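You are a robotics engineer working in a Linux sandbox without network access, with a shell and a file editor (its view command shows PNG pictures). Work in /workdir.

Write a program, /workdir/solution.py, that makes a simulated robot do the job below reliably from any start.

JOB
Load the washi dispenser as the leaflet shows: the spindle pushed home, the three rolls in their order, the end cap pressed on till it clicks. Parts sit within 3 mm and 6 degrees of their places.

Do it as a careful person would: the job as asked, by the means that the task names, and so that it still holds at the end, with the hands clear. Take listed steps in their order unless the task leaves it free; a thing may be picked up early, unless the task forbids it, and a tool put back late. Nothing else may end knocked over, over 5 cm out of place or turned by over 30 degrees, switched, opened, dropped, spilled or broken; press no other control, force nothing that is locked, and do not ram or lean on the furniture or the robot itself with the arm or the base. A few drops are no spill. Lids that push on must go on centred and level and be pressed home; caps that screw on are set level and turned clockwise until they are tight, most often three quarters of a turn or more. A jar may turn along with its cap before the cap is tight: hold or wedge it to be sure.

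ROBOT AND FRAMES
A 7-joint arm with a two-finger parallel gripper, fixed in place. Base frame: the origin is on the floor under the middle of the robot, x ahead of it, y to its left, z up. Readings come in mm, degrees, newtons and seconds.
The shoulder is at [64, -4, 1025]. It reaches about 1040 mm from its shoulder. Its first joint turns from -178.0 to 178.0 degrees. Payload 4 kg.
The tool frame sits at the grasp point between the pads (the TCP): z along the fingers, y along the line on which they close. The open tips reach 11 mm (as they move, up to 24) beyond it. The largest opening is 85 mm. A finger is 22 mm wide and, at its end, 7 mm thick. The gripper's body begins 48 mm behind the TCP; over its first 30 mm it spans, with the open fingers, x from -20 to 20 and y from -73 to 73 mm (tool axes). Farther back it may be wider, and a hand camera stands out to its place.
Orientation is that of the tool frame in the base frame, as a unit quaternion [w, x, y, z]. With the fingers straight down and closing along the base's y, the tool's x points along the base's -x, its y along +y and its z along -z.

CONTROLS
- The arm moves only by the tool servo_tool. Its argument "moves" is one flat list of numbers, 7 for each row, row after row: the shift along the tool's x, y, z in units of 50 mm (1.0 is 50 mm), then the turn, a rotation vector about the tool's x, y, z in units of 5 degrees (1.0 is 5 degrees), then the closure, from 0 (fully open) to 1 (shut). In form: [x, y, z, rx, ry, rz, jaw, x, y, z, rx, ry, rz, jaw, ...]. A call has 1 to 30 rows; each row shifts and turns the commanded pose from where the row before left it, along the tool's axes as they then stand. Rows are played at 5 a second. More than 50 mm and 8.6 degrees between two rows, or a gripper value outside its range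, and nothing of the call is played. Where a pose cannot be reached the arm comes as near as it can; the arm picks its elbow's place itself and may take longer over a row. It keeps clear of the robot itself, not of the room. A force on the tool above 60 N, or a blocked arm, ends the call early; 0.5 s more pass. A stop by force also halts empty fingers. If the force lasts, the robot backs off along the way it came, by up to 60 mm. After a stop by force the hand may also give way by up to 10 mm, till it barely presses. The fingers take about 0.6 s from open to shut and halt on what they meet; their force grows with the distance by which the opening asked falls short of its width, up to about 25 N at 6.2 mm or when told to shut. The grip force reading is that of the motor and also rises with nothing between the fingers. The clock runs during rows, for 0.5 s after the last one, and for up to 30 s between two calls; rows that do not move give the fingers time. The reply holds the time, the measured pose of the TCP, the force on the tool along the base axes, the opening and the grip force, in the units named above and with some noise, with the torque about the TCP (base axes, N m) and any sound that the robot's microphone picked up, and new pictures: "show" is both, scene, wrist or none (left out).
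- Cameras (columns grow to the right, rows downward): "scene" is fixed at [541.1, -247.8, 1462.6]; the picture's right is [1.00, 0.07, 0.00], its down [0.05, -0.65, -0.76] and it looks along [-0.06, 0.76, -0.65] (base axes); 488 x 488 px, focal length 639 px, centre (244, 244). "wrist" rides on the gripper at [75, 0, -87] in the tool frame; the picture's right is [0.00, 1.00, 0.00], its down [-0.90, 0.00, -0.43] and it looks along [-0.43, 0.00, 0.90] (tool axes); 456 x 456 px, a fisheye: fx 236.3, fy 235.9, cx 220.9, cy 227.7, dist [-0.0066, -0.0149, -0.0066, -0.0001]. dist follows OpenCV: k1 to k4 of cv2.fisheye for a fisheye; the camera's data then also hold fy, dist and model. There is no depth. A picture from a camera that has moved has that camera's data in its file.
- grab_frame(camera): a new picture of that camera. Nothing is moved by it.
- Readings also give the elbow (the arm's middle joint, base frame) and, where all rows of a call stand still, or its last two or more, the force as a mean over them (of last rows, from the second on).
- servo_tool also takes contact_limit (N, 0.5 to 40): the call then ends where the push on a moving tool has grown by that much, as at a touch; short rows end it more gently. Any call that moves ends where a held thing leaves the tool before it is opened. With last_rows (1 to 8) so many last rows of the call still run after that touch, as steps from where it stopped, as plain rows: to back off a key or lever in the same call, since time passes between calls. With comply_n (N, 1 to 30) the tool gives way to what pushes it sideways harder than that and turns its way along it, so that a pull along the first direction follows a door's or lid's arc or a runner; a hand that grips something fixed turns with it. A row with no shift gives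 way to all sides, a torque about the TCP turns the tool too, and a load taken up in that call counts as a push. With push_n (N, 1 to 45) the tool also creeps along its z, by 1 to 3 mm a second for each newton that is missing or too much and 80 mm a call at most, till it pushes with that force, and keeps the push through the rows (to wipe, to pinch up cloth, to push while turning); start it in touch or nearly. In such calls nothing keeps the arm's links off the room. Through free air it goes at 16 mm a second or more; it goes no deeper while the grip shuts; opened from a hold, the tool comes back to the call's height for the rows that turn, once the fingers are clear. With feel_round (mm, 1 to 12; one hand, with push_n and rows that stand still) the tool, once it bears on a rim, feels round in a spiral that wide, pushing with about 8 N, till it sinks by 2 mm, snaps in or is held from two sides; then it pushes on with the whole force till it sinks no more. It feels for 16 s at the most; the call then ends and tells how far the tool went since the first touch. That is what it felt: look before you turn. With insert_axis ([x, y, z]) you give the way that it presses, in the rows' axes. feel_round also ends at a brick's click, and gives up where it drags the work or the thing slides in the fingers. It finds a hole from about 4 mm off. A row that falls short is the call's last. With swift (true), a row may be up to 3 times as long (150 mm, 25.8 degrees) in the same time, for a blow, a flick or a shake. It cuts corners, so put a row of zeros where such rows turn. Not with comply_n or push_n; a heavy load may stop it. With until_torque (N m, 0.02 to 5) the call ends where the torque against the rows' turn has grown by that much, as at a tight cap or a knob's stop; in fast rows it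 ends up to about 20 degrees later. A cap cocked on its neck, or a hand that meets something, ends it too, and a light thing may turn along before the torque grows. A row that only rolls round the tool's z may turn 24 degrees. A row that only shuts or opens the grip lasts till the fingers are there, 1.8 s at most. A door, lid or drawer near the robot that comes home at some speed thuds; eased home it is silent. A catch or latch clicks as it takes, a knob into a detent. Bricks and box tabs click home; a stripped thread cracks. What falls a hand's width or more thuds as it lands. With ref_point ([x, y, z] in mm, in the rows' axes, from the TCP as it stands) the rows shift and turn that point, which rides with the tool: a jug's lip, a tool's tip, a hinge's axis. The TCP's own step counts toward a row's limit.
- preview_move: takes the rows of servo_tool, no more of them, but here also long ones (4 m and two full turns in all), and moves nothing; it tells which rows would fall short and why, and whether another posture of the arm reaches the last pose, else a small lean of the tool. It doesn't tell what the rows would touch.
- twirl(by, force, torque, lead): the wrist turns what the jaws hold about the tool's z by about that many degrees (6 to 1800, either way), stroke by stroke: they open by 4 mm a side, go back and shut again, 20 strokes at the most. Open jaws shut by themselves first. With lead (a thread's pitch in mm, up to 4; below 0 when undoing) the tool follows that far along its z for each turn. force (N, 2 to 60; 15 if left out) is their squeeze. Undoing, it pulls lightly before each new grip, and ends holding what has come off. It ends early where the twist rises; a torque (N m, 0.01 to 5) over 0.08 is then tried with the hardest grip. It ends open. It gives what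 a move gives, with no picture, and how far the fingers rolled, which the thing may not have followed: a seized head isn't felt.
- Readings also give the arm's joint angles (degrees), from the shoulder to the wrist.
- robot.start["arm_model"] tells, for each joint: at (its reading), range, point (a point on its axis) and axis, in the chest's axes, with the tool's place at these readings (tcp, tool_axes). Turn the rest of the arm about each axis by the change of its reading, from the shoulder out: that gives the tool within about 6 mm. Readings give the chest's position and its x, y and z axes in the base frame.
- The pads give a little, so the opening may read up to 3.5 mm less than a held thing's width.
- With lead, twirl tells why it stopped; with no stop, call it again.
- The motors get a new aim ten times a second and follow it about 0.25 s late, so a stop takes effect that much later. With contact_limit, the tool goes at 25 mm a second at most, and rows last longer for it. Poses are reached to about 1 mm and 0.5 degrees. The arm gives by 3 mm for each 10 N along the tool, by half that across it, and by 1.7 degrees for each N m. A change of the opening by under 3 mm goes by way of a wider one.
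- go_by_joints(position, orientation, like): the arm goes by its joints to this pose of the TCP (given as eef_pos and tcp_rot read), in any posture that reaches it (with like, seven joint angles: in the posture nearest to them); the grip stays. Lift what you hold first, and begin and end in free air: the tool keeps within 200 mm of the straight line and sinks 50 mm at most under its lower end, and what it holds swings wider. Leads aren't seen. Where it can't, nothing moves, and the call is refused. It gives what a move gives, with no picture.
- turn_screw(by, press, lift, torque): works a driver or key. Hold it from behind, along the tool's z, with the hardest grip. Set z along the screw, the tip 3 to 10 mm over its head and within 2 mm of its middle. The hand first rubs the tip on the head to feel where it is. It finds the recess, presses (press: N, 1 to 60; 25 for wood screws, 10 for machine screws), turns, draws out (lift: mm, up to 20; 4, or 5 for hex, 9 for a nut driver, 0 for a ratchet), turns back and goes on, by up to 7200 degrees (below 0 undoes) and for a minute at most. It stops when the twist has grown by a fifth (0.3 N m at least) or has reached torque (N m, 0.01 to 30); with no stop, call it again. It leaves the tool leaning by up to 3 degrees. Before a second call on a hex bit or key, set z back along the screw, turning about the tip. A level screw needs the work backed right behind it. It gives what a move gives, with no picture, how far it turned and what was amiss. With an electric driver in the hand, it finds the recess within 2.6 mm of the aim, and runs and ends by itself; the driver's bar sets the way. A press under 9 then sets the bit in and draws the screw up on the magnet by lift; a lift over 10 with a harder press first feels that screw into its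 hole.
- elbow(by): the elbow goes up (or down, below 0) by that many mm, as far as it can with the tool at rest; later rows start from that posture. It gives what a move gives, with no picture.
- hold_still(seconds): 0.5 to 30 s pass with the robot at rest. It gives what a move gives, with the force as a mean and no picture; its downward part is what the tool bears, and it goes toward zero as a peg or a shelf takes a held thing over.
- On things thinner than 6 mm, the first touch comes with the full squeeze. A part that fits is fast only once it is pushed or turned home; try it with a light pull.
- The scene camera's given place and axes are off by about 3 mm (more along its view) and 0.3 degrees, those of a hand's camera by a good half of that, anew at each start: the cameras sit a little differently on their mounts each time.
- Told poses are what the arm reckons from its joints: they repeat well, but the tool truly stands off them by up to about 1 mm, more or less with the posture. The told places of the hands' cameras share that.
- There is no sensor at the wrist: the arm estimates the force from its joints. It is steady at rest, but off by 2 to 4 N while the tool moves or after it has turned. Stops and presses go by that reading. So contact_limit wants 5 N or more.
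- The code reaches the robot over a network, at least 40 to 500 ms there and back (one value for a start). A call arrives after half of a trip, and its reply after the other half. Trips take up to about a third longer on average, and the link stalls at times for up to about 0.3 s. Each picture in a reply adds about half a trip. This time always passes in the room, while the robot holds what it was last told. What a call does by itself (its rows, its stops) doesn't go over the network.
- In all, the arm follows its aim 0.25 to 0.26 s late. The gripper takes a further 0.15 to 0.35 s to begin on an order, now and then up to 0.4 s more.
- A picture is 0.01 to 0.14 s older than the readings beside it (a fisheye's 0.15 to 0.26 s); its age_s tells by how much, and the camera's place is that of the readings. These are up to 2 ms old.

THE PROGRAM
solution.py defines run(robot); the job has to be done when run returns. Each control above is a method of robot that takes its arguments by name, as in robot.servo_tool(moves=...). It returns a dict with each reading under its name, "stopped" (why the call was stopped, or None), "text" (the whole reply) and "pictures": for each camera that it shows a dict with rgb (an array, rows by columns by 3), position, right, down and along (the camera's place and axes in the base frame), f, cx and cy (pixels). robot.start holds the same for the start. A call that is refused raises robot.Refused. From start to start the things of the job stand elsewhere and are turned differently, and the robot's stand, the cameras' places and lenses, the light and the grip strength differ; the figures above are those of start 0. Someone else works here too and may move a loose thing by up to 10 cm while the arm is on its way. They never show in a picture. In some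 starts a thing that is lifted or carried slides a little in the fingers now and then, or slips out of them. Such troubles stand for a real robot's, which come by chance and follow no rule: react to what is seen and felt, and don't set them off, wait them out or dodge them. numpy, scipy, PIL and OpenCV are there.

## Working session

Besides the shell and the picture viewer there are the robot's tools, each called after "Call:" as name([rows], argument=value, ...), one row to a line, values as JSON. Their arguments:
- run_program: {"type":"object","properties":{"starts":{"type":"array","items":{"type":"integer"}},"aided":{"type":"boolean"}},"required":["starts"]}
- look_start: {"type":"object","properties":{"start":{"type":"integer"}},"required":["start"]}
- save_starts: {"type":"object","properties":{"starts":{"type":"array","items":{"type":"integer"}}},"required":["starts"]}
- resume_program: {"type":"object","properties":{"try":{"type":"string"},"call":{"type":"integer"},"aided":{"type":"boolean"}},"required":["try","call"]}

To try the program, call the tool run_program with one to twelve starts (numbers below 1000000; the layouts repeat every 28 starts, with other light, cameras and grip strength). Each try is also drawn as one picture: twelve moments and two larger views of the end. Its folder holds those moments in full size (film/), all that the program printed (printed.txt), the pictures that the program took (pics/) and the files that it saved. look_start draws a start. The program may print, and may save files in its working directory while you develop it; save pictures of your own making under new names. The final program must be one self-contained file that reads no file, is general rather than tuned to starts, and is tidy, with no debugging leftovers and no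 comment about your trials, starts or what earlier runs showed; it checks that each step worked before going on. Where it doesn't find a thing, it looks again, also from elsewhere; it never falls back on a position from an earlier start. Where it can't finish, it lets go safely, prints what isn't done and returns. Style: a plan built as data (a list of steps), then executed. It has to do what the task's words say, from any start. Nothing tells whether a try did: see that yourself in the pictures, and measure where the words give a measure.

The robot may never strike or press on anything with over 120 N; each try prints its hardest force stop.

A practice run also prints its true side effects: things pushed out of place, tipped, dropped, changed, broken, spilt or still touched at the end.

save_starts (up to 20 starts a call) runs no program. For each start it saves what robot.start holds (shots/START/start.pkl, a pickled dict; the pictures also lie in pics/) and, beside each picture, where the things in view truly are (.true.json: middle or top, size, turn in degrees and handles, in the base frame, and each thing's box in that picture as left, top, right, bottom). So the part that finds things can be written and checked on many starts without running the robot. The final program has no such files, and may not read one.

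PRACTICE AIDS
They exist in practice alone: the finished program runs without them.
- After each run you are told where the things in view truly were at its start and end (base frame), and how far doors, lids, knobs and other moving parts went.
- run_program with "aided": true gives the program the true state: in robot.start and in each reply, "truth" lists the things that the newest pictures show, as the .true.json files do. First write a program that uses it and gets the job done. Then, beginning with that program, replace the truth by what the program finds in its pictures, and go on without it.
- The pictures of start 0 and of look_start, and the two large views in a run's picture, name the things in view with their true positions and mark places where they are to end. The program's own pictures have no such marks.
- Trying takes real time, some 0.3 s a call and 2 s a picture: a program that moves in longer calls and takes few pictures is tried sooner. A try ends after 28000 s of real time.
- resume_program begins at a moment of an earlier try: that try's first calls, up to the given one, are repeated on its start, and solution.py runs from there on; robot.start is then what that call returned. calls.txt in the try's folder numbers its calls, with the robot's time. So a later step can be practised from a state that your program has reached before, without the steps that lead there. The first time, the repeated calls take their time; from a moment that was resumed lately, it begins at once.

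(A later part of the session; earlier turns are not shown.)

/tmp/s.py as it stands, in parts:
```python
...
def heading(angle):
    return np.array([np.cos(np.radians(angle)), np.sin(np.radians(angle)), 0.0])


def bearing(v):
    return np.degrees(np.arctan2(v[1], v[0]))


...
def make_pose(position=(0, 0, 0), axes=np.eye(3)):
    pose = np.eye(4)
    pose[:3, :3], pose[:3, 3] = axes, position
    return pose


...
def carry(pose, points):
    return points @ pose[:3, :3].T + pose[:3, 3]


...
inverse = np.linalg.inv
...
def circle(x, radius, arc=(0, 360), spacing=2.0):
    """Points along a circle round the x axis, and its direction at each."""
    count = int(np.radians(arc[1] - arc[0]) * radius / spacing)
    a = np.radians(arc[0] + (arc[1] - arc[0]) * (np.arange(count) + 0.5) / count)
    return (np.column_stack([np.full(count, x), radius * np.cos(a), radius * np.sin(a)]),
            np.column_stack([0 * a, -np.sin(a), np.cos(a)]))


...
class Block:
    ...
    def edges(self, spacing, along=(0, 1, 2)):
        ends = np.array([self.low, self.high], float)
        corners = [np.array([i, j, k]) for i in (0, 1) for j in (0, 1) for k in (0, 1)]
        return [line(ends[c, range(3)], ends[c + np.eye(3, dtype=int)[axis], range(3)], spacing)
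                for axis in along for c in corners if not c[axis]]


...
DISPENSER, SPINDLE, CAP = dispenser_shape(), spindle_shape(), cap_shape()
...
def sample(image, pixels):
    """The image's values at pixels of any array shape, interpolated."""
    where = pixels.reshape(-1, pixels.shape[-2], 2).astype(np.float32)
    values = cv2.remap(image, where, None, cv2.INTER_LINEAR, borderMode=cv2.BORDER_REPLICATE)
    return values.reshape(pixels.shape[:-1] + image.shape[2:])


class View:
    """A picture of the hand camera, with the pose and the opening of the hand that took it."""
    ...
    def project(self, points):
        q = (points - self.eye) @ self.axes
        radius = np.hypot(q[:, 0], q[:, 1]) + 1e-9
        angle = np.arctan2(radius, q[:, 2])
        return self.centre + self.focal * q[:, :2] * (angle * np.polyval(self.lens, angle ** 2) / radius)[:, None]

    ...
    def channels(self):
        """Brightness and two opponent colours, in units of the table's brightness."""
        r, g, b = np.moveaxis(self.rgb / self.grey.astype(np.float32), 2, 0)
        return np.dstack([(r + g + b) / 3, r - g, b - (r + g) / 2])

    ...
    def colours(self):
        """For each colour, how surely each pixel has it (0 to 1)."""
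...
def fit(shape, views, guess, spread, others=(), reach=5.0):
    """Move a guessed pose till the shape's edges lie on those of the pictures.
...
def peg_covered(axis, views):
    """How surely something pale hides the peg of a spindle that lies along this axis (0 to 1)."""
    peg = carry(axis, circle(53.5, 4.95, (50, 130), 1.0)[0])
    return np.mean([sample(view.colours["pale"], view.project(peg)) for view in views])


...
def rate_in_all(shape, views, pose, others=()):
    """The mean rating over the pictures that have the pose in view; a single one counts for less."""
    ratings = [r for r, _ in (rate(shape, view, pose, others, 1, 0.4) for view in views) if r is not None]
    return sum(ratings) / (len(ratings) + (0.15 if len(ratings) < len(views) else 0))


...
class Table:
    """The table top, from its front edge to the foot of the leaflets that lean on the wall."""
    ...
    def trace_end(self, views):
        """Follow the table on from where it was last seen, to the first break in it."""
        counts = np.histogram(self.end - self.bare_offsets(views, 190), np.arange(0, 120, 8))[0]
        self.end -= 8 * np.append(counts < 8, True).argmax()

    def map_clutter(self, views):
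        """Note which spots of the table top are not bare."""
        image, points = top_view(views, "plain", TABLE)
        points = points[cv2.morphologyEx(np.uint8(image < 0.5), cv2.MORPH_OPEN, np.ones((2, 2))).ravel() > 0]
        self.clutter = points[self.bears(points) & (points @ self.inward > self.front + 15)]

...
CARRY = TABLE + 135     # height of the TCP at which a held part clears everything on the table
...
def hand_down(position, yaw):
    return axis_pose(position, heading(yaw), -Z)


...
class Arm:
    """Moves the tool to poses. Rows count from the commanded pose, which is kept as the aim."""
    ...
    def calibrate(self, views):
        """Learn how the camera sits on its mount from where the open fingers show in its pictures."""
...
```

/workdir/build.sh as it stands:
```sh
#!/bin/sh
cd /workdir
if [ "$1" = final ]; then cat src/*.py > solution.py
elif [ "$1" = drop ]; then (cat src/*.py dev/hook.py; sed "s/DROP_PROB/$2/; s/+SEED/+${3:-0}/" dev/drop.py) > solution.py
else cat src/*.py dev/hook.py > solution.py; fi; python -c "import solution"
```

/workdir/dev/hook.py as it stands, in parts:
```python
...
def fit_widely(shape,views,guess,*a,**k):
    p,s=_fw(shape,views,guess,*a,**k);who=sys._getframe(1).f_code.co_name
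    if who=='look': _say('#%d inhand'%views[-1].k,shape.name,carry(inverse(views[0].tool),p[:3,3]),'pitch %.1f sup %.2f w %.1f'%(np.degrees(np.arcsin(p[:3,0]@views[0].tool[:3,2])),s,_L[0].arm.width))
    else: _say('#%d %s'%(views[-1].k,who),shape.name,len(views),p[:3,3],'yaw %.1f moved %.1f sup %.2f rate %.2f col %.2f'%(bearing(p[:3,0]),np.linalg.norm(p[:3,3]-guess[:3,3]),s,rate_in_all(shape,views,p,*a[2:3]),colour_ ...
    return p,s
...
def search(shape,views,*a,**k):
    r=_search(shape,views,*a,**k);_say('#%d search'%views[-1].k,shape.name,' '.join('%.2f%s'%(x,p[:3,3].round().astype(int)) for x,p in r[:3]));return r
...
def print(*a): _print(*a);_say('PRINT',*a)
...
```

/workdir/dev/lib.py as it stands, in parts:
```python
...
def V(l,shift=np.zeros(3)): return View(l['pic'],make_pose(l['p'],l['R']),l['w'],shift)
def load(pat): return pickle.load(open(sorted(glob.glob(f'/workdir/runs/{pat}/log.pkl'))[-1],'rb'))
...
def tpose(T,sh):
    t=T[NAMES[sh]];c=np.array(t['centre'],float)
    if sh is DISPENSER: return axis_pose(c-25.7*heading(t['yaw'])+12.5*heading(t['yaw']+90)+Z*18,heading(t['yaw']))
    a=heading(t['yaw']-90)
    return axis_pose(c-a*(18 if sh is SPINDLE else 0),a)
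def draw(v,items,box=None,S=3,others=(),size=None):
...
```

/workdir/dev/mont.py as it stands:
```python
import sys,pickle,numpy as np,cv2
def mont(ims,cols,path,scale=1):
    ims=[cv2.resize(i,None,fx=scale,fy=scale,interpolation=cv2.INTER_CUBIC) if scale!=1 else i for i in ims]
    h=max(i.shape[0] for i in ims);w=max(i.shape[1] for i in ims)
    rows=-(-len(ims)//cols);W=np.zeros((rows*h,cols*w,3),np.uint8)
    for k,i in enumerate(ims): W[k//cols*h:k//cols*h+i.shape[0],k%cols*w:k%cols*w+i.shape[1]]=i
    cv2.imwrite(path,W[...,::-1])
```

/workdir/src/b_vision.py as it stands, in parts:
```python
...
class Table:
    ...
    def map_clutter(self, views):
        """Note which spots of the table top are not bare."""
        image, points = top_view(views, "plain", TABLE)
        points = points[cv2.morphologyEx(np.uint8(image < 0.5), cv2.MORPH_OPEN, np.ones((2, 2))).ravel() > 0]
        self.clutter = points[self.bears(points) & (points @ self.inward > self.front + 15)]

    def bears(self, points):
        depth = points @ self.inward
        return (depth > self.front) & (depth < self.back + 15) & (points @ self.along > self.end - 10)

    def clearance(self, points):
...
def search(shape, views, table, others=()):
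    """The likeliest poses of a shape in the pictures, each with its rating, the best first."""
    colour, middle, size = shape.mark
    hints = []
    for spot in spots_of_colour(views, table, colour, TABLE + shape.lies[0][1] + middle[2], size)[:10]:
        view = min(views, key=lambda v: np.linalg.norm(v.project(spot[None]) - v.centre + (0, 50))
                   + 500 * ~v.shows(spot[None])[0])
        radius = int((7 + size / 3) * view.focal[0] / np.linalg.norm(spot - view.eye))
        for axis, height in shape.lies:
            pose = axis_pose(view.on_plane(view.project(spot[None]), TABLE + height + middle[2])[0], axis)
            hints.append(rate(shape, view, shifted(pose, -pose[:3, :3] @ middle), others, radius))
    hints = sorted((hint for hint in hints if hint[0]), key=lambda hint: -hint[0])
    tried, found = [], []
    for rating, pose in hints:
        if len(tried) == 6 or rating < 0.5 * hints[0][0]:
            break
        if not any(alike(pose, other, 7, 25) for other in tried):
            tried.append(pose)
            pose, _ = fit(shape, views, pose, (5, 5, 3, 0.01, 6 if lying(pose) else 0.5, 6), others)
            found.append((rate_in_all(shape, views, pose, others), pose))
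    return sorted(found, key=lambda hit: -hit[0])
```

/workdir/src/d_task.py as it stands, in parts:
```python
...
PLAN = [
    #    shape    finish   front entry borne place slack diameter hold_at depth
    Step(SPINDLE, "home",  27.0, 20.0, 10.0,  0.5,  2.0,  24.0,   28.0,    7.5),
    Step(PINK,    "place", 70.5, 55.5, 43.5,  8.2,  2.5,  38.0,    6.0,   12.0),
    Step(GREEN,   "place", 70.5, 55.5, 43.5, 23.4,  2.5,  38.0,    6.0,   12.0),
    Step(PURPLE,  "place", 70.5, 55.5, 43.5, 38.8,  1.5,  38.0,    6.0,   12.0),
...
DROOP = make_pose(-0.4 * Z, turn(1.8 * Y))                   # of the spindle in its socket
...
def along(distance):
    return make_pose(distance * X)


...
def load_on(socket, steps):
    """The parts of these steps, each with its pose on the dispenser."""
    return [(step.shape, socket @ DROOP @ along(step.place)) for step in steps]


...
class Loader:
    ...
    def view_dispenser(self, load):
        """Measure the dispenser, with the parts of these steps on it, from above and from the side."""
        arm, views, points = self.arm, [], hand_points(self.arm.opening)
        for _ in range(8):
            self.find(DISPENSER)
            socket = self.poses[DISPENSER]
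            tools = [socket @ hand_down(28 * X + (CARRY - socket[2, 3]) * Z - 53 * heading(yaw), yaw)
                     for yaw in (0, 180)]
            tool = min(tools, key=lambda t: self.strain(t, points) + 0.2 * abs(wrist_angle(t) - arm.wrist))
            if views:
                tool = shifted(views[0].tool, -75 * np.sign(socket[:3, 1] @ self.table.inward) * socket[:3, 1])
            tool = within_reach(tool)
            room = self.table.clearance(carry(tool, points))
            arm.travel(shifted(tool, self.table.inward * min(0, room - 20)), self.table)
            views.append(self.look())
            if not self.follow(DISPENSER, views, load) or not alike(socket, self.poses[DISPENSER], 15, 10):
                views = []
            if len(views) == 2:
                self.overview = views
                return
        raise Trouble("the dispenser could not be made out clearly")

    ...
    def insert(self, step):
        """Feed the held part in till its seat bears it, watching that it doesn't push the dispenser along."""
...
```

Call:
resume_program(try="030_start4028", call=69, aided=true)

```text
start 4028: the program ran to its end; ended at 147 s after 1 calls; force stops 0; side effects: wd pink is still touched; picture: runs/034_start4028/film.png
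truly, at the start (base frame, mm): washi dispenser middle [513.0, 315.0, 780.0], turned -147.0 degrees; wooden spindle middle [765.0, 138.0, 760.0], turned 46.0 degrees; pink washi roll middle [663.0, 243.0, 767.0], turned -151.0 degrees; green washi roll middle [664.0, 52.0, 767.0], turned 41.0 degrees; purple washi roll middle [628.0, 93.0, 767.0], turned 41.0 degrees; end cap middle [688.0, 194.0, 767.0], turned 29.0 degrees; heart bead middle [298.0, 490.0, 760.0], turned -45.0 degrees; purple bead middle [363.0, 425.0, 757.0], turned -45.0 degrees; gold spacer middle [330.0, 458.0, 754.0], turned -45.0 degrees; bead board middle [350.0, 477.0, 748.0], turned -45.0 degrees; green bead middle [370.0, 497.0, 757.0], turned -45.0 degrees; knurled end knob middle [402.0, 465.0, 758.0], turned -135.0 degrees; gold spacer middle [337.0, 530.0, 754.0], turned -45.0 degrees; marble pen holder middle [254.0, 594.0, 762.0], turned -45.0 degrees
truly, at the end (base frame, mm): washi dispenser middle [516.0, 317.0, 780.0], turned -146.0 degrees; wooden spindle middle [528.0, 311.0, 797.0], turned 117.0 degrees; pink washi roll middle [486.0, 282.0, 795.0], turned 99.0 degrees; green washi roll middle [664.0, 52.0, 767.0], turned 41.0 degrees; purple washi roll middle [628.0, 93.0, 767.0], turned 41.0 degrees; end cap middle [688.0, 194.0, 767.0], turned 29.0 degrees; purple bead middle [363.0, 425.0, 757.0], turned -45.0 degrees; knurled end knob middle [402.0, 465.0, 758.0], turned -135.0 degrees; roll rest middle [675.0, 218.0, 745.0], turned -61.0 degrees; leaflet middle [688.0, 401.0, 883.0], turned -48.0 degrees; gold spacer middle [330.0, 458.0, 754.0], turned -45.0 degrees; bead board middle [350.0, 477.0, 748.0], turned -45.0 degrees; green bead middle [370.0, 497.0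, 757.0], turned -45.0 degrees; roll rest middle [647.0, 73.0, 745.0], turned -49.0 degrees; heart bead middle [298.0, 490.0, 760.0], turned -45.0 degrees; gold spacer middle [337.0, 530.0, 754.0], turned -45.0 degrees
146.4 [480.3, 279.3, 807.5] 37.6 [0.4, 1.3, 0.1] None
disp [516.0, 317.0, 780.0] -146.0 tcp rel [76.4 -1.2  9.5] z [ -2.5  -0.1 -56.9]
wooden spindle [19.1 -0.8 -1. ] 117.0 in hand [56.8  0.3 13. ]
pink washi roll [70.1 -0.3 -3. ] 99.0 in hand [ 5.7  0.9 12.8]
```

```bash
cd /workdir && ./build.sh final && cat > dev/t44.py <<'E'
import sys,json;sys.path.insert(0,'dev')
from lib import *
L=load('031_start4018');e=L[-1]
cam=lambda p:make_pose(p['position'],Rotation.from_matrix(np.column_stack([p[k] for k in('right','down','along')])).as_matrix())
M=inverse(make_pose(e['p'],e['R']))@cam(e['pic'])
def PV(k,w=52,d='runs/029_start4018'):
    p=json.load(open(f'{d}/pics/{k:03d}_wrist.json'));p={a:(np.array(b) if isinstance(b,list) else b) for a,b in p.items()}
    p['rgb']=cv2.imread(f'{d}/pics/{k:03d}_wrist.png')[...,::-1]
    return View(p,cam(p)@inverse(M),w,e['shift'])
if __name__=='__main__':
  ims=[]
  for ks in ((226,229),(231,233),(289,291),(305,307)):
    vs=[PV(k) for k in ks]
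    sock=tpose({'washi dispenser':dict(centre=(512,471,780),yaw=150)},DISPENSER)
    sock,s=fit_widely(DISPENSER,vs,sock,(5,5,1.5,.01,.01,5),(4,4,0,0,0,0),load_on(sock,PLAN))
    st=PLAN[4];o=[(DISPENSER,sock)]+load_on(sock,PLAN[:4]);axis=sock@DROOP
    fits=[fit(CAP,vs,axis@along(x),(5,.3,.3,.01,.3,.5),o) for x in np.arange(st.place,st.entry,3)]
    print(ks,'sup %.2f'%s,[('%.2f'%rate_in_all(CAP,vs,p,o),'%.2f'%s,'%.1f'%carry(inverse(sock),p[:3,3])[0]) for p,s in fits],'peg %.2f'%peg_covered(axis,vs),'grey',vs[0].grey)
    for v in vs:
        im=draw(v,[(CAP,fits[0][0])],others=o,S=4,size=45)
        c=v.project(fits[0][0][None,:3,3])[0].astype(int)
        pale=cv2.resize((v.colours['pale'][c[1]-45:c[1]+45,c[0]-45:c[0]+45]*255).astype(np.uint8),None,fx=4,fy=4)
        ims.append(np.vstack([im,np.dstack([pale]*3)]))
  cv2.imwrite('v/a.png',np.hstack([ims[0],ims[1],ims[4],ims[5]])[...,::-1])
E
python dev/t44.py
```

```text
(226, 229) sup 0.85 [('0.66', '0.77', '56.3'), ('0.66', '0.77', '56.3'), ('0.20', '0.33', '61.4')] peg 0.95 grey [146.04 138.5  124.06]
(231, 233) sup 0.85 [('0.65', '0.68', '56.3'), ('0.65', '0.70', '56.3'), ('0.20', '0.32', '61.3')] peg 0.85 grey [145.24 137.65 123.32]
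(289, 291) sup 0.82 [('0.55', '0.70', '56.6'), ('0.58', '0.66', '56.9'), ('0.24', '0.28', '63.9')] peg 1.00 grey [164.29 155.81 140.  ]
(305, 307) sup 0.84 [('0.55', '0.68', '56.6'), ('0.55', '0.68', '56.7'), ('0.24', '0.25', '64.6')] peg 1.00 grey [162.52 154.1  138.42]
```

View /workdir/v/a.png

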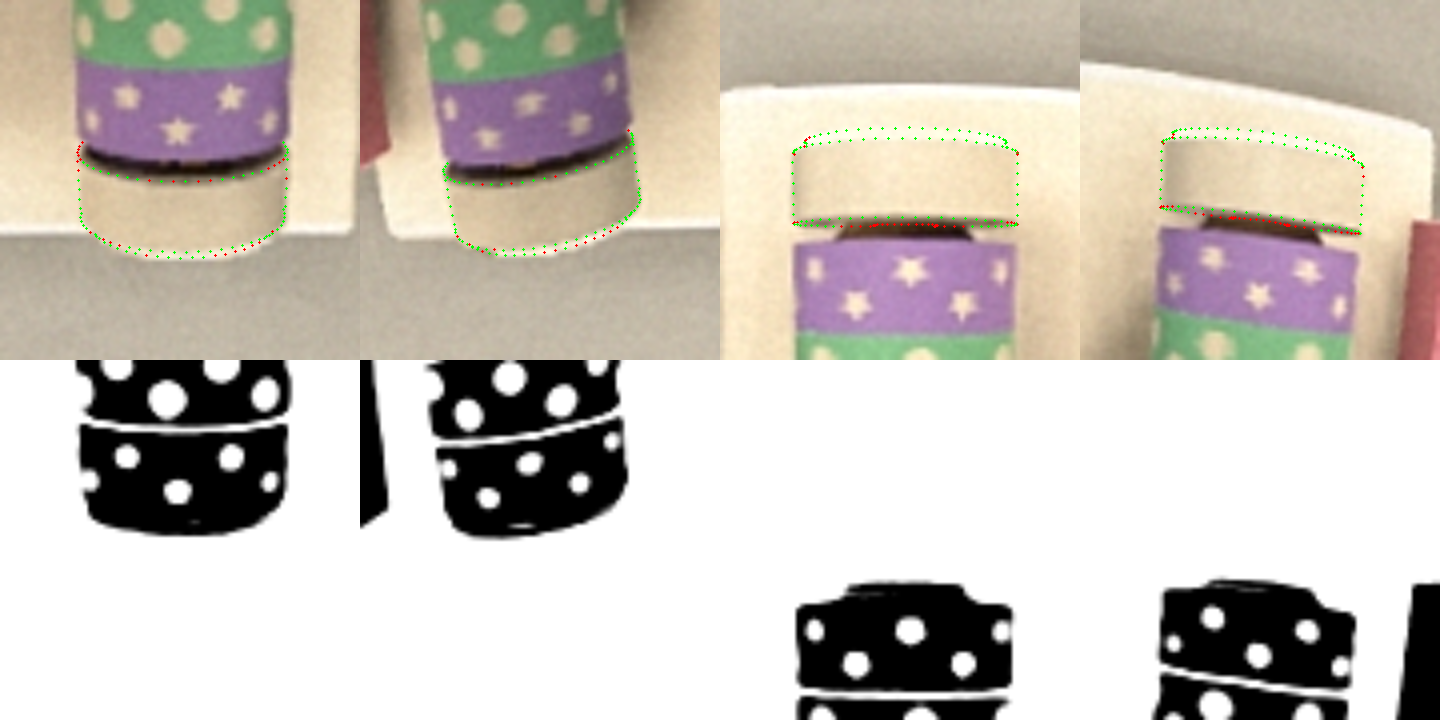

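```bash
cd /workdir && ls -la /tmp/insp.pkl; cat dev/t35.py | head -40; cat > dev/t45.py <<'E'
import sys;sys.path.insert(0,'dev')
from t44 import *
import t44
class A: camera_shift=np.zeros(3)
vs=[PV(k,85.2) for k in (2,5,7,10)]
for v in vs: v.eye=v.eye-v.tool[:3,:3]@e['shift']
T=Table(vs[:3]);a=A();Arm.calibrate(a,vs);T.trace_end(vs);T.map_clutter(vs)
print('shift',a.camera_shift,e['shift'],'table',bearing(T.inward),T.front,T.end)
e['shift']=a.camera_shift
o=None
for ks in ((226,229),(231,233)):
    vs=[PV(k) for k in ks]
    s0=tpose({'washi dispenser':dict(centre=(512,471,780),yaw=150)},DISPENSER)
    sock=s0
    for n in (1,2): sock,s=fit_widely(DISPENSER,vs[:n],sock,(5,5,1.5,.01,.01,5),(4,4,0,0,0,0),load_on(sock,PLAN))
    print(ks,carry(inverse(s0),sock[:3,3]),[('%.2f'%peg_covered(sock@along(d)@DROOP,vs)) for d in (-1,-.5,0,.5,1)])
for k in (249,251,254,256,263,266,268,270,273,275):
    v=PV(k);out=[]
    for r,p in search(CAP,[v],T)[:3]:
        p2,s=fit_widely(CAP,[v],p,(5,5,3,.01,1,5),(4,4,8,0,0,0))
        out.append('r%.2f s%.2f R%.2f end%+.0f front%+.0f z%.0f'%(r,s,rate_in_all(CAP,[v],p2),p2[:3,3]@T.along-T.end,p2[:3,3]@T.inward-T.front,p2[2,3]))
    print(k,'tcp end%+.0f z%.0f'%(v.tool[:3,3]@T.along-T.end,v.tool[2,3]),out)
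E
python dev/t45.py
```

```text
-rw-r--r-- 1 agent agent 258488556 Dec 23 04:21 /tmp/insp.pkl
import sys;sys.path.insert(0,'dev')
from lib import *
from multiprocessing import Pool
SH={s.name:s for s in NAMES}
def job(f):
    L=pickle.load(open(f,'rb'));out=[]
    for k in range(1,len(L)):
        a,b=L[k-1],L[k];c=L[k+1] if k+1<len(L) else b
        if not(a['tag']==b['tag']=='view_dispenser' and not b['held'] and b['n']<5 and (c is b or c['tag']!='view_dispenser')): continue
        n=b['n'];st=PLAN[n]
        if 'dispenser' not in c['poses']: continue
        ld=Loader.__new__(Loader);ld.view_dispenser=lambda l:None;ld.loaded=PLAN[:n]
        ld.overview=[V(e,e['shift']) for e in (a,b)]
        ld.poses={SH[m]:p for m,p in c['poses'].items()}
        sock=ld.poses[DISPENSER]
        T=b['truth'];t=None
        if NAMES[st.shape] in T and 'washi dispenser' in T:
            t=carry(inverse(tpose(T,DISPENSER)),np.array(T[NAMES[st.shape]]['centre'],float))-18*X*(n==0)
        pose=ld.inspect(st)
        r=rate_in_all(st.shape,ld.overview,pose,ld.others(st.shape)) if pose is not None else 0
        on=t is not None and np.hypot(t[1],t[2])<6 and -3<t[0]<st.entry+3
        out.append((f[5:17],k,n,on,t,None if pose is None else carry(inverse(sock),pose[:3,3])[0],r))
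    return out
fs=[f for f in sorted(glob.glob('runs/*/log.pkl')) if 13<=int(f[5:8])<=22]
with Pool(2) as p: R=[r for o in p.map(job,fs) for r in o]
for n in range(5):
    e=np.array([(r[5]-r[4][0],r[6]) for r in R if r[2]==n and r[3] and r[5] is not None]);print(n,len(e),e[:,0].mean().round(2),e[:,0].std().round(2),e[:,0].min().round(1),e[:,0].max().round(1),'min rate',e[:,1].min().round(2))
for r in R:
    if r[4] is not None and r[3]!=(r[5] is not None): print('MISMATCH',r)
print([ (r[0][4:],r[2],round(r[5],1)) for r in R if r[0].startswith('022') and r[5] is not None])
print('absent',sum(r[4] is not None and not r[3] for r in R))
shift [-0.6   0.83  1.08] [-0.73 -0.51  0.94] table 45.0 555 -515.2173875177025
(226, 229) [-0.29 -0.82  0.28] ['0.17', '0.55', '0.93', '1.00', '1.00']
(231, 233) [-0.44 -0.86  0.24] ['0.13', '0.45', '0.84', '1.00', '1.00']
249 tcp end+47 z879 ['r0.57 s0.66 R0.65 end-27 front+112 z756', 'r0.56 s0.61 R0.58 end-24 front+111 z758', 'r0.51 s0.70 R0.54 end-23 front+111 z778']
251 tcp end-17 z880 ['r0.60 s0.64 R0.59 end+178 front-15 z759', 'r0.57 s0.81 R0.64 end+167 front-3 z787', 'r0.56 s0.89 R0.64 end+175 front-12 z775']
254 tcp end+173 z878 ['r0.43 s0.78 R0.60 end+18 front+93 z789', 'r0.43 s0.47 R0.45 end-14 front+85 z758', 'r0.36 s0.79 R0.55 end+19 front+92 z789']
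256 tcp end+82 z878 ['r0.35 s0.62 R0.36 end+116 front-8 z763', 'r0.34 s0.54 R0.35 end+115 front-5 z766', 'r0.32 s0.41 R0.34 end-11 front+45 z751']
263 tcp end-2 z879 ['r0.53 s0.51 R0.53 end-11 front+32 z753', 'r0.51 s0.55 R0.55 end-8 front+31 z763', 'r0.46 s0.51 R0.53 end-7 front+31 z768']
266 tcp end-4 z879 ['r0.51 s0.73 R0.51 end-8 front+77 z777', 'r0.49 s0.73 R0.51 end-8 front+77 z777', 'r0.46 s0.60 R0.45 end-25 front+88 z749']
268 tcp end-3 z879 ['r0.53 s0.68 R0.50 end-26 front+129 z756', 'r0.51 s0.46 R0.48 end-11 front+83 z762', 'r0.49 s0.64 R0.49 end-19 front+127 z761']
270 tcp end-19 z879 ['r0.60 s0.88 R0.61 end-12 front+189 z749', 'r0.60 s0.91 R0.60 end-12 front+181 z754', 'r0.60 s0.87 R0.60 end-11 front+182 z791']
273 tcp end+11 z879 ['r0.40 s0.69 R0.49 end-8 front+94 z773', 'r0.40 s0.72 R0.50 end+2 front+90 z789', 'r0.38 s0.68 R0.49 end-11 front+96 z768']
275 tcp end-1 z879 ['r0.51 s0.60 R0.46 end-11 front+95 z762', 'r0.51 s0.60 R0.49 end-9 front+103 z773', 'r0.51 s0.55 R0.49 end-10 front+100 z768']
```

```bash
cd /workdir && cat > dev/t46.py <<'E'
import sys,re;sys.path.insert(0,'dev')
from lib import *
# margins of the things at their start places to the estimated table edges
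M=[]
for f in sorted(glob.glob('runs/0[12][0-9]*/dev.txt')):
    if int(f[5:8])<17: continue
    t=open(f).read();m=re.search(r'table (\S+) (\S+) (\S+) (\S+)',t)
    if not m: continue
    a,fr,bk,en=map(float,m.groups());P=[]
    for n,x,y in re.findall(r'search (.+?) [\d.]+\[ *(-?\d+) +(-?\d+)',t[:m.start()]): P.append((n,np.array([float(x),float(y),0])))
    M.append((min(p@heading(a+90)-en for _,p in P),min(p@heading(a)-fr for _,p in P),f[5:19]))
print(len(M),sorted(M)[:4],sorted(M,key=lambda m:m[1])[:4])
R=pickle.load(open('/tmp/insp.pkl','rb'))
def feats(r,d):
    vs=[V(e,e['shift']) for e in (r['a'],r['b'])];axis=r['sock']@along(d)@DROOP
    peg=carry(axis,circle(53.5,4.95,(50,130),1.0)[0])
    g=lambda f:np.mean([sample(f(v),v.project(peg)) for v in vs])
    return g(lambda v:v.colours['pale']),g(lambda v:v.colours['wood']),g(lambda v:v.channels[...,0]),g(lambda v:v.colours['wood']*np.clip(v.channels[...,0]/.4,0,1)),(carry(inverse(axis),vs[0].eye)[0]<53)
for n,name in ((3,'cap off'),(4,'cap on')):
    S=[r for r in R if r['n']==n and r['on']]
    for d in (-1.5,0,1.5):
        A=np.array([feats(r,d) for r in S],float)
        for side in (0,1):
            B=A[A[:,4]==side]
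            print(name,d,'tower' if side else 'outer',len(B),' '.join('%s %.2f-%.2f'%(k,B[:,i].min(),B[:,i].max()) for i,k in enumerate(('pale','wood','light','w*l'))))
E
python dev/t46.py
```

```text
66 [(np.float64(11.720166641783521), np.float64(89.92449429888921), '018_start11/de'), (np.float64(108.89888219197377), np.float64(64.2209588551708), '017_start9/dev'), (np.float64(109.72730931671998), np.float64(75.53466735415554), '017_start8/dev'), (np.float64(119.19177541078722), np.float64(64.2209588551708), '023_start65/de')] [(np.float64(186.20039738213882), np.float64(32.14631970583707), '022_start48/de'), (np.float64(222.9075041633253), np.float64(32.14631970583707), '025_start2036/'), (np.float64(153.56792975028594), np.float64(35.68185361176984), '019_start16/de'), (np.float64(161.56792975028594), np.float64(35.68185361176984), '020_start16/de')]Traceback (most recent call last):
  File "/workdir/dev/t46.py", line 25, in <module>
    print(name,d,'tower' if side else 'outer',len(B),' '.join('%s %.2f-%.2f'%(k,B[:,i].min(),B[:,i].max()) for i,k in enumerate(('pale','wood','light','w*l'))))
                                                     ~~~~~~~~^^^^^^^^^^^^^^^^^^^^^^^^^^^^^^^^^^^^^^^^^^^^^^^^^^^^^^^^^^^^^^^^^^^^^^^^^^^^^^^^^^^^^^^^^^^^^^^^^^
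  File "/workdir/dev/t46.py", line 25, in <genexpr>
    print(name,d,'tower' if side else 'outer',len(B),' '.join('%s %.2f-%.2f'%(k,B[:,i].min(),B[:,i].max()) for i,k in enumerate(('pale','wood','light','w*l'))))
                                                                                ~~~~~~~~~~^^
    return umr_minimum(a, axis, None, out, keepdims, initial, where)
ValueError: zero-size array to reduction operation minimum which has no identity
```

```bash
cd /workdir && grep -E "search|table" runs/018_start11/dev.txt | head -8 | cut -c1-140; python - <<'E'
import sys,re;sys.path.insert(0,'dev')
from lib import *
R=pickle.load(open('/tmp/insp.pkl','rb'))
from collections import Counter
print(Counter((r['n'],r['on']) for r in R))
E
sed -i 's/r\[.n.\]==n and r\[.on.\]\]/r["n"]==n and (r["on"] or r["t"] is None)]/; s/^            B=A\[A\[:,4\]==side\]/            B=A[A[:,4]==side]\n            if not len(B): continue/; s/^print(len(M).*//' dev/t46.py; python dev/t46.py
```

```text
 21.5 #3 search dispenser 0.57[449 285 798]
 21.5 #3 search spindle 0.52[732 -25 760] 0.51[734 -28 757] 0.45[746 -54 753]
 21.5 #3 search pink roll 0.70[669 182 767] 0.70[669 182 768] 0.18[484 224 765]
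 21.5 #3 search green roll 0.56[654  92 768] 0.55[654  92 769]
 21.5 #3 search purple roll 0.70[617 132 767] 0.69[617 131 767]
 21.5 #3 search end cap 0.66[709 144 767] 0.66[709 144 766] 0.64[709 144 766]
 21.5 table 45.0 410 682 -547 [ 0.1 -0.3  0. ]
 49.8 #7 search spindle 0.58[734 -23 761] 0.57[734 -23 760] 0.42[753 -53 751]
Counter({(0, np.False_): 44, (0, np.True_): 24, (1, np.True_): 23, (3, np.True_): 20, (2, np.True_): 19, (2, np.False_): 19, (4, np.True_): 18, (3, np.False_): 17, (1, np.False_): 14, (4, np.False_): 8})
cap off -1.5 tower 26 pale 0.00-0.60 wood 0.00-1.00 light 0.46-1.33 w*l 0.00-1.00
cap off 0 tower 26 pale 0.00-0.43 wood 0.00-1.00 light 0.36-1.09 w*l 0.00-1.00
cap off 1.5 tower 26 pale 0.00-0.47 wood 0.83-1.00 light 0.35-1.11 w*l 0.82-1.00
cap on -1.5 tower 24 pale 0.01-1.00 wood 0.00-0.00 light 0.41-1.92 w*l 0.00-0.00
cap on 0 tower 24 pale 0.76-1.00 wood 0.00-0.04 light 0.50-1.94 w*l 0.00-0.04
cap on 1.5 tower 24 pale 1.00-1.00 wood 0.00-0.01 light 1.14-1.95 w*l 0.00-0.01
```

```bash
cd /workdir && cat > dev/t47.py <<'E'
import sys;sys.path.insert(0,'dev')
from t44 import *
R=pickle.load(open('/tmp/insp.pkl','rb'))
def wood(vs,axis):
    peg=carry(axis,circle(53.5,4.95,(50,130),1.0)[0])
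    return np.mean([sample(v.colours['wood'],v.project(peg)) for v in vs])
def merit(vs,sock):
    st=PLAN[4];o=[(DISPENSER,sock)]+load_on(sock,PLAN[:4])
    fits=[fit(CAP,vs,sock@DROOP@along(x),(5,.3,.3,.01,.3,.5),o) for x in np.arange(st.place,st.entry,3)]
    return max(rate_in_all(CAP,vs,p,o)+s/2 for p,s in fits)
for name,S in (('off',[r for r in R if (r['n']==3 and (r['on'] or r['t'] is None)) or (r['n']==4 and r['t'] is not None and not r['on'])]),('on',[r for r in R if r['n']==4 and (r['on'] or r['t'] is None)])):
    print(name)
    for r in S:
        vs=[V(e,e['shift']) for e in (r['a'],r['b'])];w=[wood(vs,r['sock']@along(d)@DROOP) for d in (-2,-1,0,1,2)]
        m=merit(vs,r['sock'])
        if name=='off' and (min(w)<.8 or m>.5) or name=='on' and (max(w)>.1 or m<.8): print(' ',r['f'],r['n'],r['t'] is not None and r['t'].round(),'m %.2f'%m,np.array(w))
for ks in ((226,229),(231,233)):
    vs=[PV(k) for k in ks];sock=tpose({'washi dispenser':dict(centre=(512,471,780),yaw=150)},DISPENSER)
    sock,s=fit_widely(DISPENSER,vs,sock,(5,5,1.5,.01,.01,5),(4,4,0,0,0,0),load_on(sock,PLAN))
    print(np.array([wood(vs,sock@along(d)@DROOP) for d in (-3,-2,-1,0,1,2)]))
E
python dev/t47.py
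```

```text
off
  014_start1/l 3 [42.  0. -3.] m 0.54 [0.77 0.99 0.97 0.97 0.97]
  014_start1/l 3 [41. -0. -3.] m 0.55 [1.   0.99 0.98 0.97 0.97]
  014_start2/l 3 [39. -0. -2.] m 0.75 [0.   0.42 0.91 0.94 0.89]
  014_start4/l 3 [39. -0. -2.] m 0.71 [0.   0.28 0.84 0.96 0.9 ]
  014_start5/l 3 [40.  0. -2.] m 0.60 [1. 1. 1. 1. 1.]
  014_start5/l 3 [39.  0. -2.] m 0.62 [1. 1. 1. 1. 1.]
  016_start13/ 3 [39.  0. -2.] m 0.73 [0.42 1.   1.   1.   0.98]
  016_start3/l 3 [40.  0. -2.] m 0.68 [0.52 1.   0.99 0.99 0.98]
  016_start6/l 3 [40. -0. -2.] m 0.74 [0.   0.01 0.65 1.   1.  ]
  016_start7/l 3 [39. -1. -2.] m 0.72 [0.   0.24 0.91 1.   0.99]
  018_start11/ 3 [40.  0. -2.] m 0.62 [1.   1.   1.   1.   0.99]
  018_start11/ 4 [ 229. -147.  -47.] m 0.63 [0.91 0.9  0.91 0.92 0.88]
  018_start12/ 3 [40. -1. -2.] m 0.79 [0.01 0.59 1.   1.   1.  ]
  019_start10/ 3 [40. -0. -3.] m 0.77 [0.   0.28 0.95 1.   0.96]
  020_start14/ 3 [38.  0. -2.] m 0.52 [1.   1.   1.   0.99 0.94]
  020_start16/ 3 [38.  0. -2.] m 0.51 [1.   1.   1.   1.   0.99]
  020_start18/ 3 [39.  0. -2.] m 0.76 [0.   0.   0.12 0.87 0.77]
  020_start18/ 4 [165. 161. -40.] m 0.54 [1.   1.   1.   1.   0.93]
  021_start17/ 3 [39.  0. -2.] m 0.74 [0.04 0.72 1.   1.   1.  ]
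  021_start18/ 3 [40.  1. -2.] m 0.76 [0.   0.   0.   0.47 0.81]
  021_start21/ 3 [38.  1. -2.] m 0.72 [0.   0.35 0.93 0.98 0.99]
  021_start23/ 3 [39. -0. -2.] m 0.70 [0.67 1.   1.   1.   0.98]
  022_start47/ 3 False m 0.77 [0.   0.57 0.96 0.98 0.9 ]
  022_start48/ 3 False m 0.77 [0.05 0.92 0.98 0.98 0.98]
  022_start50/ 3 False m 0.74 [0.   0.   0.17 0.76 0.99]
  022_start52/ 3 False m 0.74 [0.   0.37 1.   1.   1.  ]
  022_start53/ 3 False m 0.70 [0.47 0.99 0.99 1.   1.  ]
  022_start54/ 3 False m 0.68 [0.9  1.   1.   0.99 0.96]
on
[0.   0.3  0.83 0.33 0.02 0.  ]
[0.   0.   0.27 0.1  0.   0.  ]
```

```bash
cd /workdir && python - <<'E'
import re
def sub(f,a,b):
    t=open(f).read(); assert t.count(a)==1,(f,a); open(f,'w').write(t.replace(a,b))
sub('src/d_task.py','hand_down(28 * X + (CARRY - socket[2, 3]) * Z - 53 * heading(yaw), yaw)','hand_down(39 * X + (CARRY - socket[2, 3]) * Z - 64 * heading(yaw), yaw)')
sub('src/b_vision.py','''    def bears(self, points):
        depth = points @ self.inward
        return (depth > self.front) & (depth < self.back + 15) & (points @ self.along > self.end - 10)
''','''    def bears(self, points, margin=0):
        """Which points lie over the table top, at least this far from its free edges."""
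        depth = points @ self.inward
        return (np.minimum(depth - self.front, points @ self.along - self.end - 10) > margin) & (depth < self.back + 15)
''')
sub('src/b_vision.py','''        self.clutter = points[self.bears(points) & (points @ self.inward > self.front + 15)]''','''        self.clutter = points[self.bears(points, 15)]''')
sub('src/b_vision.py','''            found.append((rate_in_all(shape, views, pose, others), pose))
''','''            if table.bears(pose[:3, 3], 10):
                found.append((rate_in_all(shape, views, pose, others), pose))
''')
E
awk 'length>120' src/*.py; python dev/t45.py | tail -10; cat dev/drop.py; cat dev/sum.sh
```

```text
249 tcp end+47 z879 ['r0.45 s0.49 R0.48 end+235 front+96 z756', 'r0.34 s0.50 R0.28 end+210 front+94 z788', 'r0.28 s0.43 R0.28 end+214 front+93 z776']
251 tcp end-17 z880 []
254 tcp end+173 z878 ['r0.43 s0.78 R0.60 end+18 front+93 z789', 'r0.36 s0.79 R0.55 end+19 front+92 z789']
256 tcp end+82 z878 ['r0.22 s0.43 R0.30 end+242 front+90 z791', 'r0.15 s0.43 R0.27 end+267 front+94 z773']
263 tcp end-2 z879 ['r0.20 s0.40 R0.20 end+80 front+115 z779', 'r0.19 s0.43 R0.19 end+79 front+114 z761', 'r0.18 s0.38 R0.18 end+85 front+123 z759']
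266 tcp end-4 z879 []
268 tcp end-3 z879 []
270 tcp end-19 z879 []
273 tcp end+11 z879 ['r0.27 s0.38 R0.27 end+29 front+29 z782']
275 tcp end-1 z879 []


# ======== dev: deliberate drops
DROP_P=DROP_PROB;TILT_P=0.8
_rng=[None];_plan={}
_play=Arm.play
def _play2(s,poses,**o):
    L=_L[0]
    if _rng[0] is None:
        _rng[0]=np.random.default_rng(int(s.robot.start['pictures']['wrist']['rgb'].astype(np.int64).sum())+SEED)
        for st in PLAN:
            if _rng[0].random()<DROP_P: _plan[st.shape]=_rng[0].random()
    names=[];f=sys._getframe(1)
    while f: names.append(f.f_code.co_name);f=f.f_back
    if L.held and L.held.shape in _plan and 'line_up' in names and 'travel' in names and len(poses)>3:
        k=max(1,int(_plan.pop(L.held.shape)*len(poses)));_say('DROP',L.held.shape.name,k,len(poses),poses[k-1][:3,3])
        if _rng[0].random()<TILT_P:
            _play(s,poses[:k]);tb=L.table;p=s.aim[:3,3].copy();dep=p@tb.inward-tb.front;p+=tb.inward*(np.clip(dep,90,170)-dep)
            if np.linalg.norm((p-L.poses[DISPENSER][:3,3])[:2])>130: p[2]=TABLE+85
            pl=_plan.copy();_plan.clear()
            s.go(make_pose(p,s.aim[:3,:3])@make_pose(axes=turn(Y*_rng[0].choice([-1,1])*(12 if L.held.shape is SPINDLE else 33))));_plan.update(pl)
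            poses=[s.aim];k=1;_say('  tilted',p)
        ps=(poses+[poses[-1]]*3)[:k+3];moves=[]
        for i,(last,pose) in enumerate(zip([s.aim,*ps],ps)):
            moves+=[*carry(inverse(last),pose[:3,3])/50,*turn_between(last,pose)/5,1.0 if i<k else 1-(L.held.diameter+8)/85]
        s.note(s.robot.servo_tool(moves=[float(x) for x in moves]));s.aim=s.pose
        _play(s,[s.aim]*4)
        t=_TR.get(NAMES[L.held.shape])
        s.reply['stopped']='dev drop'
        return False
    return _play(s,poses,**o)
Arm.play=_play2
_find=Loader.find
def _find2(s,shape):
    new=shape not in s.poses
    try: _find(s,shape)
    finally:
        if new: t=_TR.get(NAMES[shape]);_say('FIND',shape.name,shape in s.poses and (s.poses[shape][:3,3],s.poses[shape][:3,0]),'true',t and t['centre'])
Loader.find=_find2
_run0=run
def run(robot):
    _rng[0]=None;_plan.clear();_run0(robot)
#!/bin/sh
# usage: sum.sh RUN [pattern]
for d in /workdir/runs/$1_start*; do echo == $(basename $d); grep -E "${2:-DROP|FIND|SETDOWN|PRINT|cpu|PICKED.*tilt [2-9][0-9]}" $d/dev.txt | sed -E 's/the force on the tool changed by as much as was aske?/touch/; s/array//g; s/ +/ /g' | cut -c1-150 | head -${3:-30}; done
```

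```bash
cd /workdir && ./build.sh && echo built
```

```text
built
```

Call:
run_program(starts=[4018,4006,4010,4022,4029], aided=true)

```text
start 4018: the program ran to its end; ended at 306 s after 192 calls; force stops 0; side effects: none; picture: runs/035_start4018/film.png
truly, at the start (base frame, mm): washi dispenser middle [512.0, 471.0, 780.0], turned 150.0 degrees; wooden spindle middle [728.0, 153.0, 760.0], turned 83.0 degrees; pink washi roll middle [636.0, 445.0, 767.0], turned -128.0 degrees; green washi roll middle [677.0, 279.0, 767.0], turned 47.0 degrees; purple washi roll middle [637.0, 316.0, 767.0], turned 47.0 degrees; end cap middle [679.0, 410.0, 767.0], turned 52.0 degrees; roll rest middle [658.0, 298.0, 745.0], turned -43.0 degrees
truly, at the end (base frame, mm): washi dispenser middle [512.0, 471.0, 780.0], turned 150.0 degrees; pink washi roll middle [521.0, 451.0, 797.0], turned -114.0 degrees; green washi roll middle [507.0, 459.0, 796.0], turned 45.0 degrees; purple washi roll middle [494.0, 466.0, 796.0], turned 43.0 degrees; end cap middle [479.0, 475.0, 796.0], turned 56.0 degrees; purple bead middle [327.0, 602.0, 757.0], turned -45.0 degrees; knurled end knob middle [367.0, 641.0, 758.0], turned -135.0 degrees; bead board middle [315.0, 654.0, 748.0], turned -45.0 degrees; green bead middle [334.0, 674.0, 757.0], turned -45.0 degrees; roll rest middle [658.0, 427.0, 745.0], turned -38.0 degrees; leaflet middle [677.0, 591.0, 883.0], turned -45.0 degrees; roll rest middle [659.0, 299.0, 745.0], turned -43.0 degrees; marble pen holder middle [219.0, 771.0, 762.0], turned -45.0 degrees
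The dispenser is loaded.

start 4006: the program ran to its end; ended at 268 s after 172 calls; force stops 0; side effects: none; picture: runs/035_start4006/film.png
truly, at the start (base frame, mm): washi dispenser middle [460.0, 337.0, 780.0], turned -23.0 degrees; wooden spindle middle [781.0, 50.0, 760.0], turned 62.0 degrees; pink washi roll middle [717.0, 195.0, 767.0], turned -151.0 degrees; green washi roll middle [628.0, 102.0, 767.0], turned 40.0 degrees; purple washi roll middle [593.0, 144.0, 767.0], turned 40.0 degrees; end cap middle [741.0, 146.0, 767.0], turned 28.0 degrees; purple bead middle [363.0, 425.0, 757.0], turned -45.0 degrees; knurled end knob middle [402.0, 465.0, 758.0], turned -135.0 degrees; gold spacer middle [330.0, 457.0, 754.0], turned -45.0 degrees; green bead middle [370.0, 497.0, 757.0], turned -45.0 degrees; bead board middle [350.0, 477.0, 748.0], turned -45.0 degrees; heart bead middle [298.0, 490.0, 760.0], turned -45.0 degrees; gold spacer middle [337.0, 530.0, 754.0], turned -45.0 degrees; leaflet middle [704.0, 421.0, 883.0], turned -42.0 degrees; roll rest middle [611.0, 124.0, 745.0], turned -50.0 degrees; marble pen holder middle [255.0, 594.0, 762.0], turned -45.0 degrees
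truly, at the end (base frame, mm): washi dispenser middle [460.0, 337.0, 780.0], turned -23.0 degrees; pink washi roll middle [449.0, 355.0, 797.0], turned -137.0 degrees; green washi roll middle [463.0, 349.0, 796.0], turned 82.0 degrees; purple washi roll middle [477.0, 343.0, 796.0], turned 79.0 degrees; end cap middle [493.0, 335.0, 796.0], turned 87.0 degrees; roll rest middle [611.0, 123.0, 745.0], turned -51.0 degrees; leaflet middle [704.0, 421.0, 883.0], turned -42.0 degrees; purple bead middle [363.0, 425.0, 757.0], turned -45.0 degrees; roll rest middle [729.0, 170.0, 745.0], turned -61.0 degrees; knurled end knob middle [402.0, 465.0, 758.0], turned -135.0 degrees; gold spacer middle [330.0, 457.0, 754.0], turned -45.0 degrees; green bead middle [370.0, 497.0, 757.0], turned -45.0 degrees; bead board middle [350.0, 477.0, 748.0], turned -45.0 degrees; heart bead middle [298.0, 490.0, 760.0], turned -45.0 degrees; gold spacer middle [337.0, 530.0, 754.0], turned -45.0 degrees; spindle rest middle [787.0, 48.0, 745.0], turned -27.0 degrees
The dispenser is loaded.

start 4010: the program ran to its end; ended at 390 s after 192 calls; force stops 0; side effects: none; picture: runs/035_start4010/film.png
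truly, at the start (base frame, mm): washi dispenser middle [483.0, 323.0, 780.0], turned -66.0 degrees; wooden spindle middle [820.0, 111.0, 760.0], turned 40.0 degrees; pink washi roll middle [595.0, 243.0, 767.0], turned -138.0 degrees; green washi roll middle [675.0, 80.0, 767.0], turned 47.0 degrees; purple washi roll middle [635.0, 117.0, 767.0], turned 47.0 degrees; end cap middle [630.0, 201.0, 767.0], turned 42.0 degrees; roll rest middle [656.0, 99.0, 745.0], turned -43.0 degrees; roll rest middle [612.0, 222.0, 745.0], turned -48.0 degrees; spindle rest middle [824.0, 107.0, 745.0], turned -50.0 degrees
truly, at the end (base frame, mm): washi dispenser middle [483.0, 323.0, 780.0], turned -66.0 degrees; pink washi roll middle [487.0, 343.0, 797.0], turned -167.0 degrees; green washi roll middle [494.0, 330.0, 796.0], turned 72.0 degrees; purple washi roll middle [500.0, 315.0, 795.0], turned 41.0 degrees; end cap middle [507.0, 300.0, 796.0], turned 126.0 degrees; roll rest middle [612.0, 222.0, 745.0], turned -48.0 degrees; purple bead middle [363.0, 425.0, 757.0], turned -45.0 degrees; leaflet middle [687.0, 398.0, 883.0], turned -48.0 degrees; knurled end knob middle [402.0, 465.0, 758.0], turned -135.0 degrees; roll rest middle [655.0, 98.0, 745.0], turned -43.0 degrees; gold spacer middle [330.0, 458.0, 754.0], turned -45.0 degrees; bead board middle [350.0, 477.0, 748.0], turned -45.0 degrees; green bead middle [370.0, 497.0, 757.0], turned -45.0 degrees; heart bead middle [298.0, 490.0, 760.0], turned -45.0 degrees; spindle rest middle [824.0, 107.0, 745.0], turned -50.0 degrees
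The dispenser is loaded.

start 4022: the program ran to its end; ended at 277 s after 177 calls; force stops 0; side effects: none; picture: runs/035_start4022/film.png
truly, at the start (base frame, mm): washi dispenser middle [426.0, 422.0, 780.0], turned -66.0 degrees; wooden spindle middle [696.0, 132.0, 760.0], turned 25.0 degrees; pink washi roll middle [639.0, 310.0, 767.0], turned -130.0 degrees; green washi roll middle [608.0, 217.0, 767.0], turned 31.0 degrees; purple washi roll middle [579.0, 264.0, 767.0], turned 31.0 degrees; end cap middle [680.0, 272.0, 767.0], turned 49.0 degrees; roll rest middle [594.0, 241.0, 745.0], turned -59.0 degrees; roll rest middle [659.0, 291.0, 745.0], turned -40.0 degrees; leaflet middle [668.0, 502.0, 883.0], turned -41.0 degrees; spindle rest middle [699.0, 127.0, 745.0], turned -65.0 degrees; purple bead middle [327.0, 531.0, 757.0], turned -45.0 degrees; knurled end knob middle [367.0, 571.0, 758.0], turned -135.0 degrees
truly, at the end (base frame, mm): washi dispenser middle [426.0, 422.0, 780.0], turned -66.0 degrees; wooden spindle middle [435.0, 433.0, 797.0], turned 132.0 degrees; pink washi roll middle [431.0, 442.0, 797.0], turned -170.0 degrees; green washi roll middle [437.0, 429.0, 796.0], turned 60.0 degrees; purple washi roll middle [443.0, 415.0, 795.0], turned 76.0 degrees; end cap middle [450.0, 399.0, 796.0], turned -172.0 degrees; purple bead middle [327.0, 531.0, 757.0], turned -45.0 degrees; roll rest middle [593.0, 240.0, 745.0], turned -59.0 degrees; knurled end knob middle [367.0, 571.0, 758.0], turned -135.0 degrees; gold spacer middle [295.0, 564.0, 754.0], turned -45.0 degrees; roll rest middle [659.0, 290.0, 745.0], turned -41.0 degrees; leaflet middle [668.0, 502.0, 883.0], turned -41.0 degrees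; bead board middle [315.0, 583.0, 748.0], turned -45.0 degrees; green bead middle [334.0, 603.0, 757.0], turned -45.0 degrees; heart bead middle [262.0, 596.0, 760.0], turned -45.0 degrees; spindle rest middle [699.0, 127.0, 745.0], turned -65.0 degrees
The dispenser is loaded.

start 4029: the program ran to its end; ended at 370 s after 180 calls; force stops 0; side effects: none; picture: runs/035_start4029/film.png
truly, at the start (base frame, mm): washi dispenser middle [483.0, 359.0, 780.0], turned -118.0 degrees; wooden spindle middle [671.0, 129.0, 760.0], turned 55.0 degrees; pink washi roll middle [679.0, 295.0, 767.0], turned -140.0 degrees; green washi roll middle [604.0, 234.0, 767.0], turned 81.0 degrees; purple washi roll middle [550.0, 243.0, 767.0], turned 81.0 degrees; end cap middle [713.0, 251.0, 767.0], turned 39.0 degrees; roll rest middle [577.0, 240.0, 745.0], turned -9.0 degrees; leaflet middle [705.0, 440.0, 883.0], turned -45.0 degrees; roll rest middle [696.0, 273.0, 745.0], turned -50.0 degrees; spindle rest middle [677.0, 126.0, 745.0], turned -35.0 degrees; purple bead middle [327.0, 531.0, 757.0], turned -45.0 degrees; knurled end knob middle [367.0, 571.0, 758.0], turned -135.0 degrees; gold spacer middle [295.0, 564.0, 754.0], turned -45.0 degrees
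truly, at the end (base frame, mm): washi dispenser middle [483.0, 359.0, 780.0], turned -118.0 degrees; pink washi roll middle [502.0, 368.0, 797.0], turned 145.0 degrees; green washi roll middle [495.0, 355.0, 796.0], turned 124.0 degrees; purple washi roll middle [488.0, 341.0, 795.0], turned 106.0 degrees; end cap middle [480.0, 326.0, 796.0], turned 31.0 degrees; roll rest middle [576.0, 236.0, 745.0], turned -8.0 degrees; purple bead middle [327.0, 531.0, 757.0], turned -45.0 degrees; knurled end knob middle [367.0, 571.0, 758.0], turned -135.0 degrees; gold spacer middle [295.0, 564.0, 754.0], turned -45.0 degrees; bead board middle [315.0, 583.0, 748.0], turned -45.0 degrees; green bead middle [334.0, 603.0, 757.0], turned -45.0 degrees; leaflet middle [705.0, 440.0, 883.0], turned -45.0 degrees; heart bead middle [262.0, 596.0, 760.0], turned -45.0 degrees; roll rest middle [695.0, 272.0, 745.0], turned -51.0 degrees; gold spacer middle [302.0, 636.0, 754.0], turned -45.0 degrees; spindle rest middle [677.0, 126.0, 745.0], turned -35.0 degrees
The dispenser is loaded.
```

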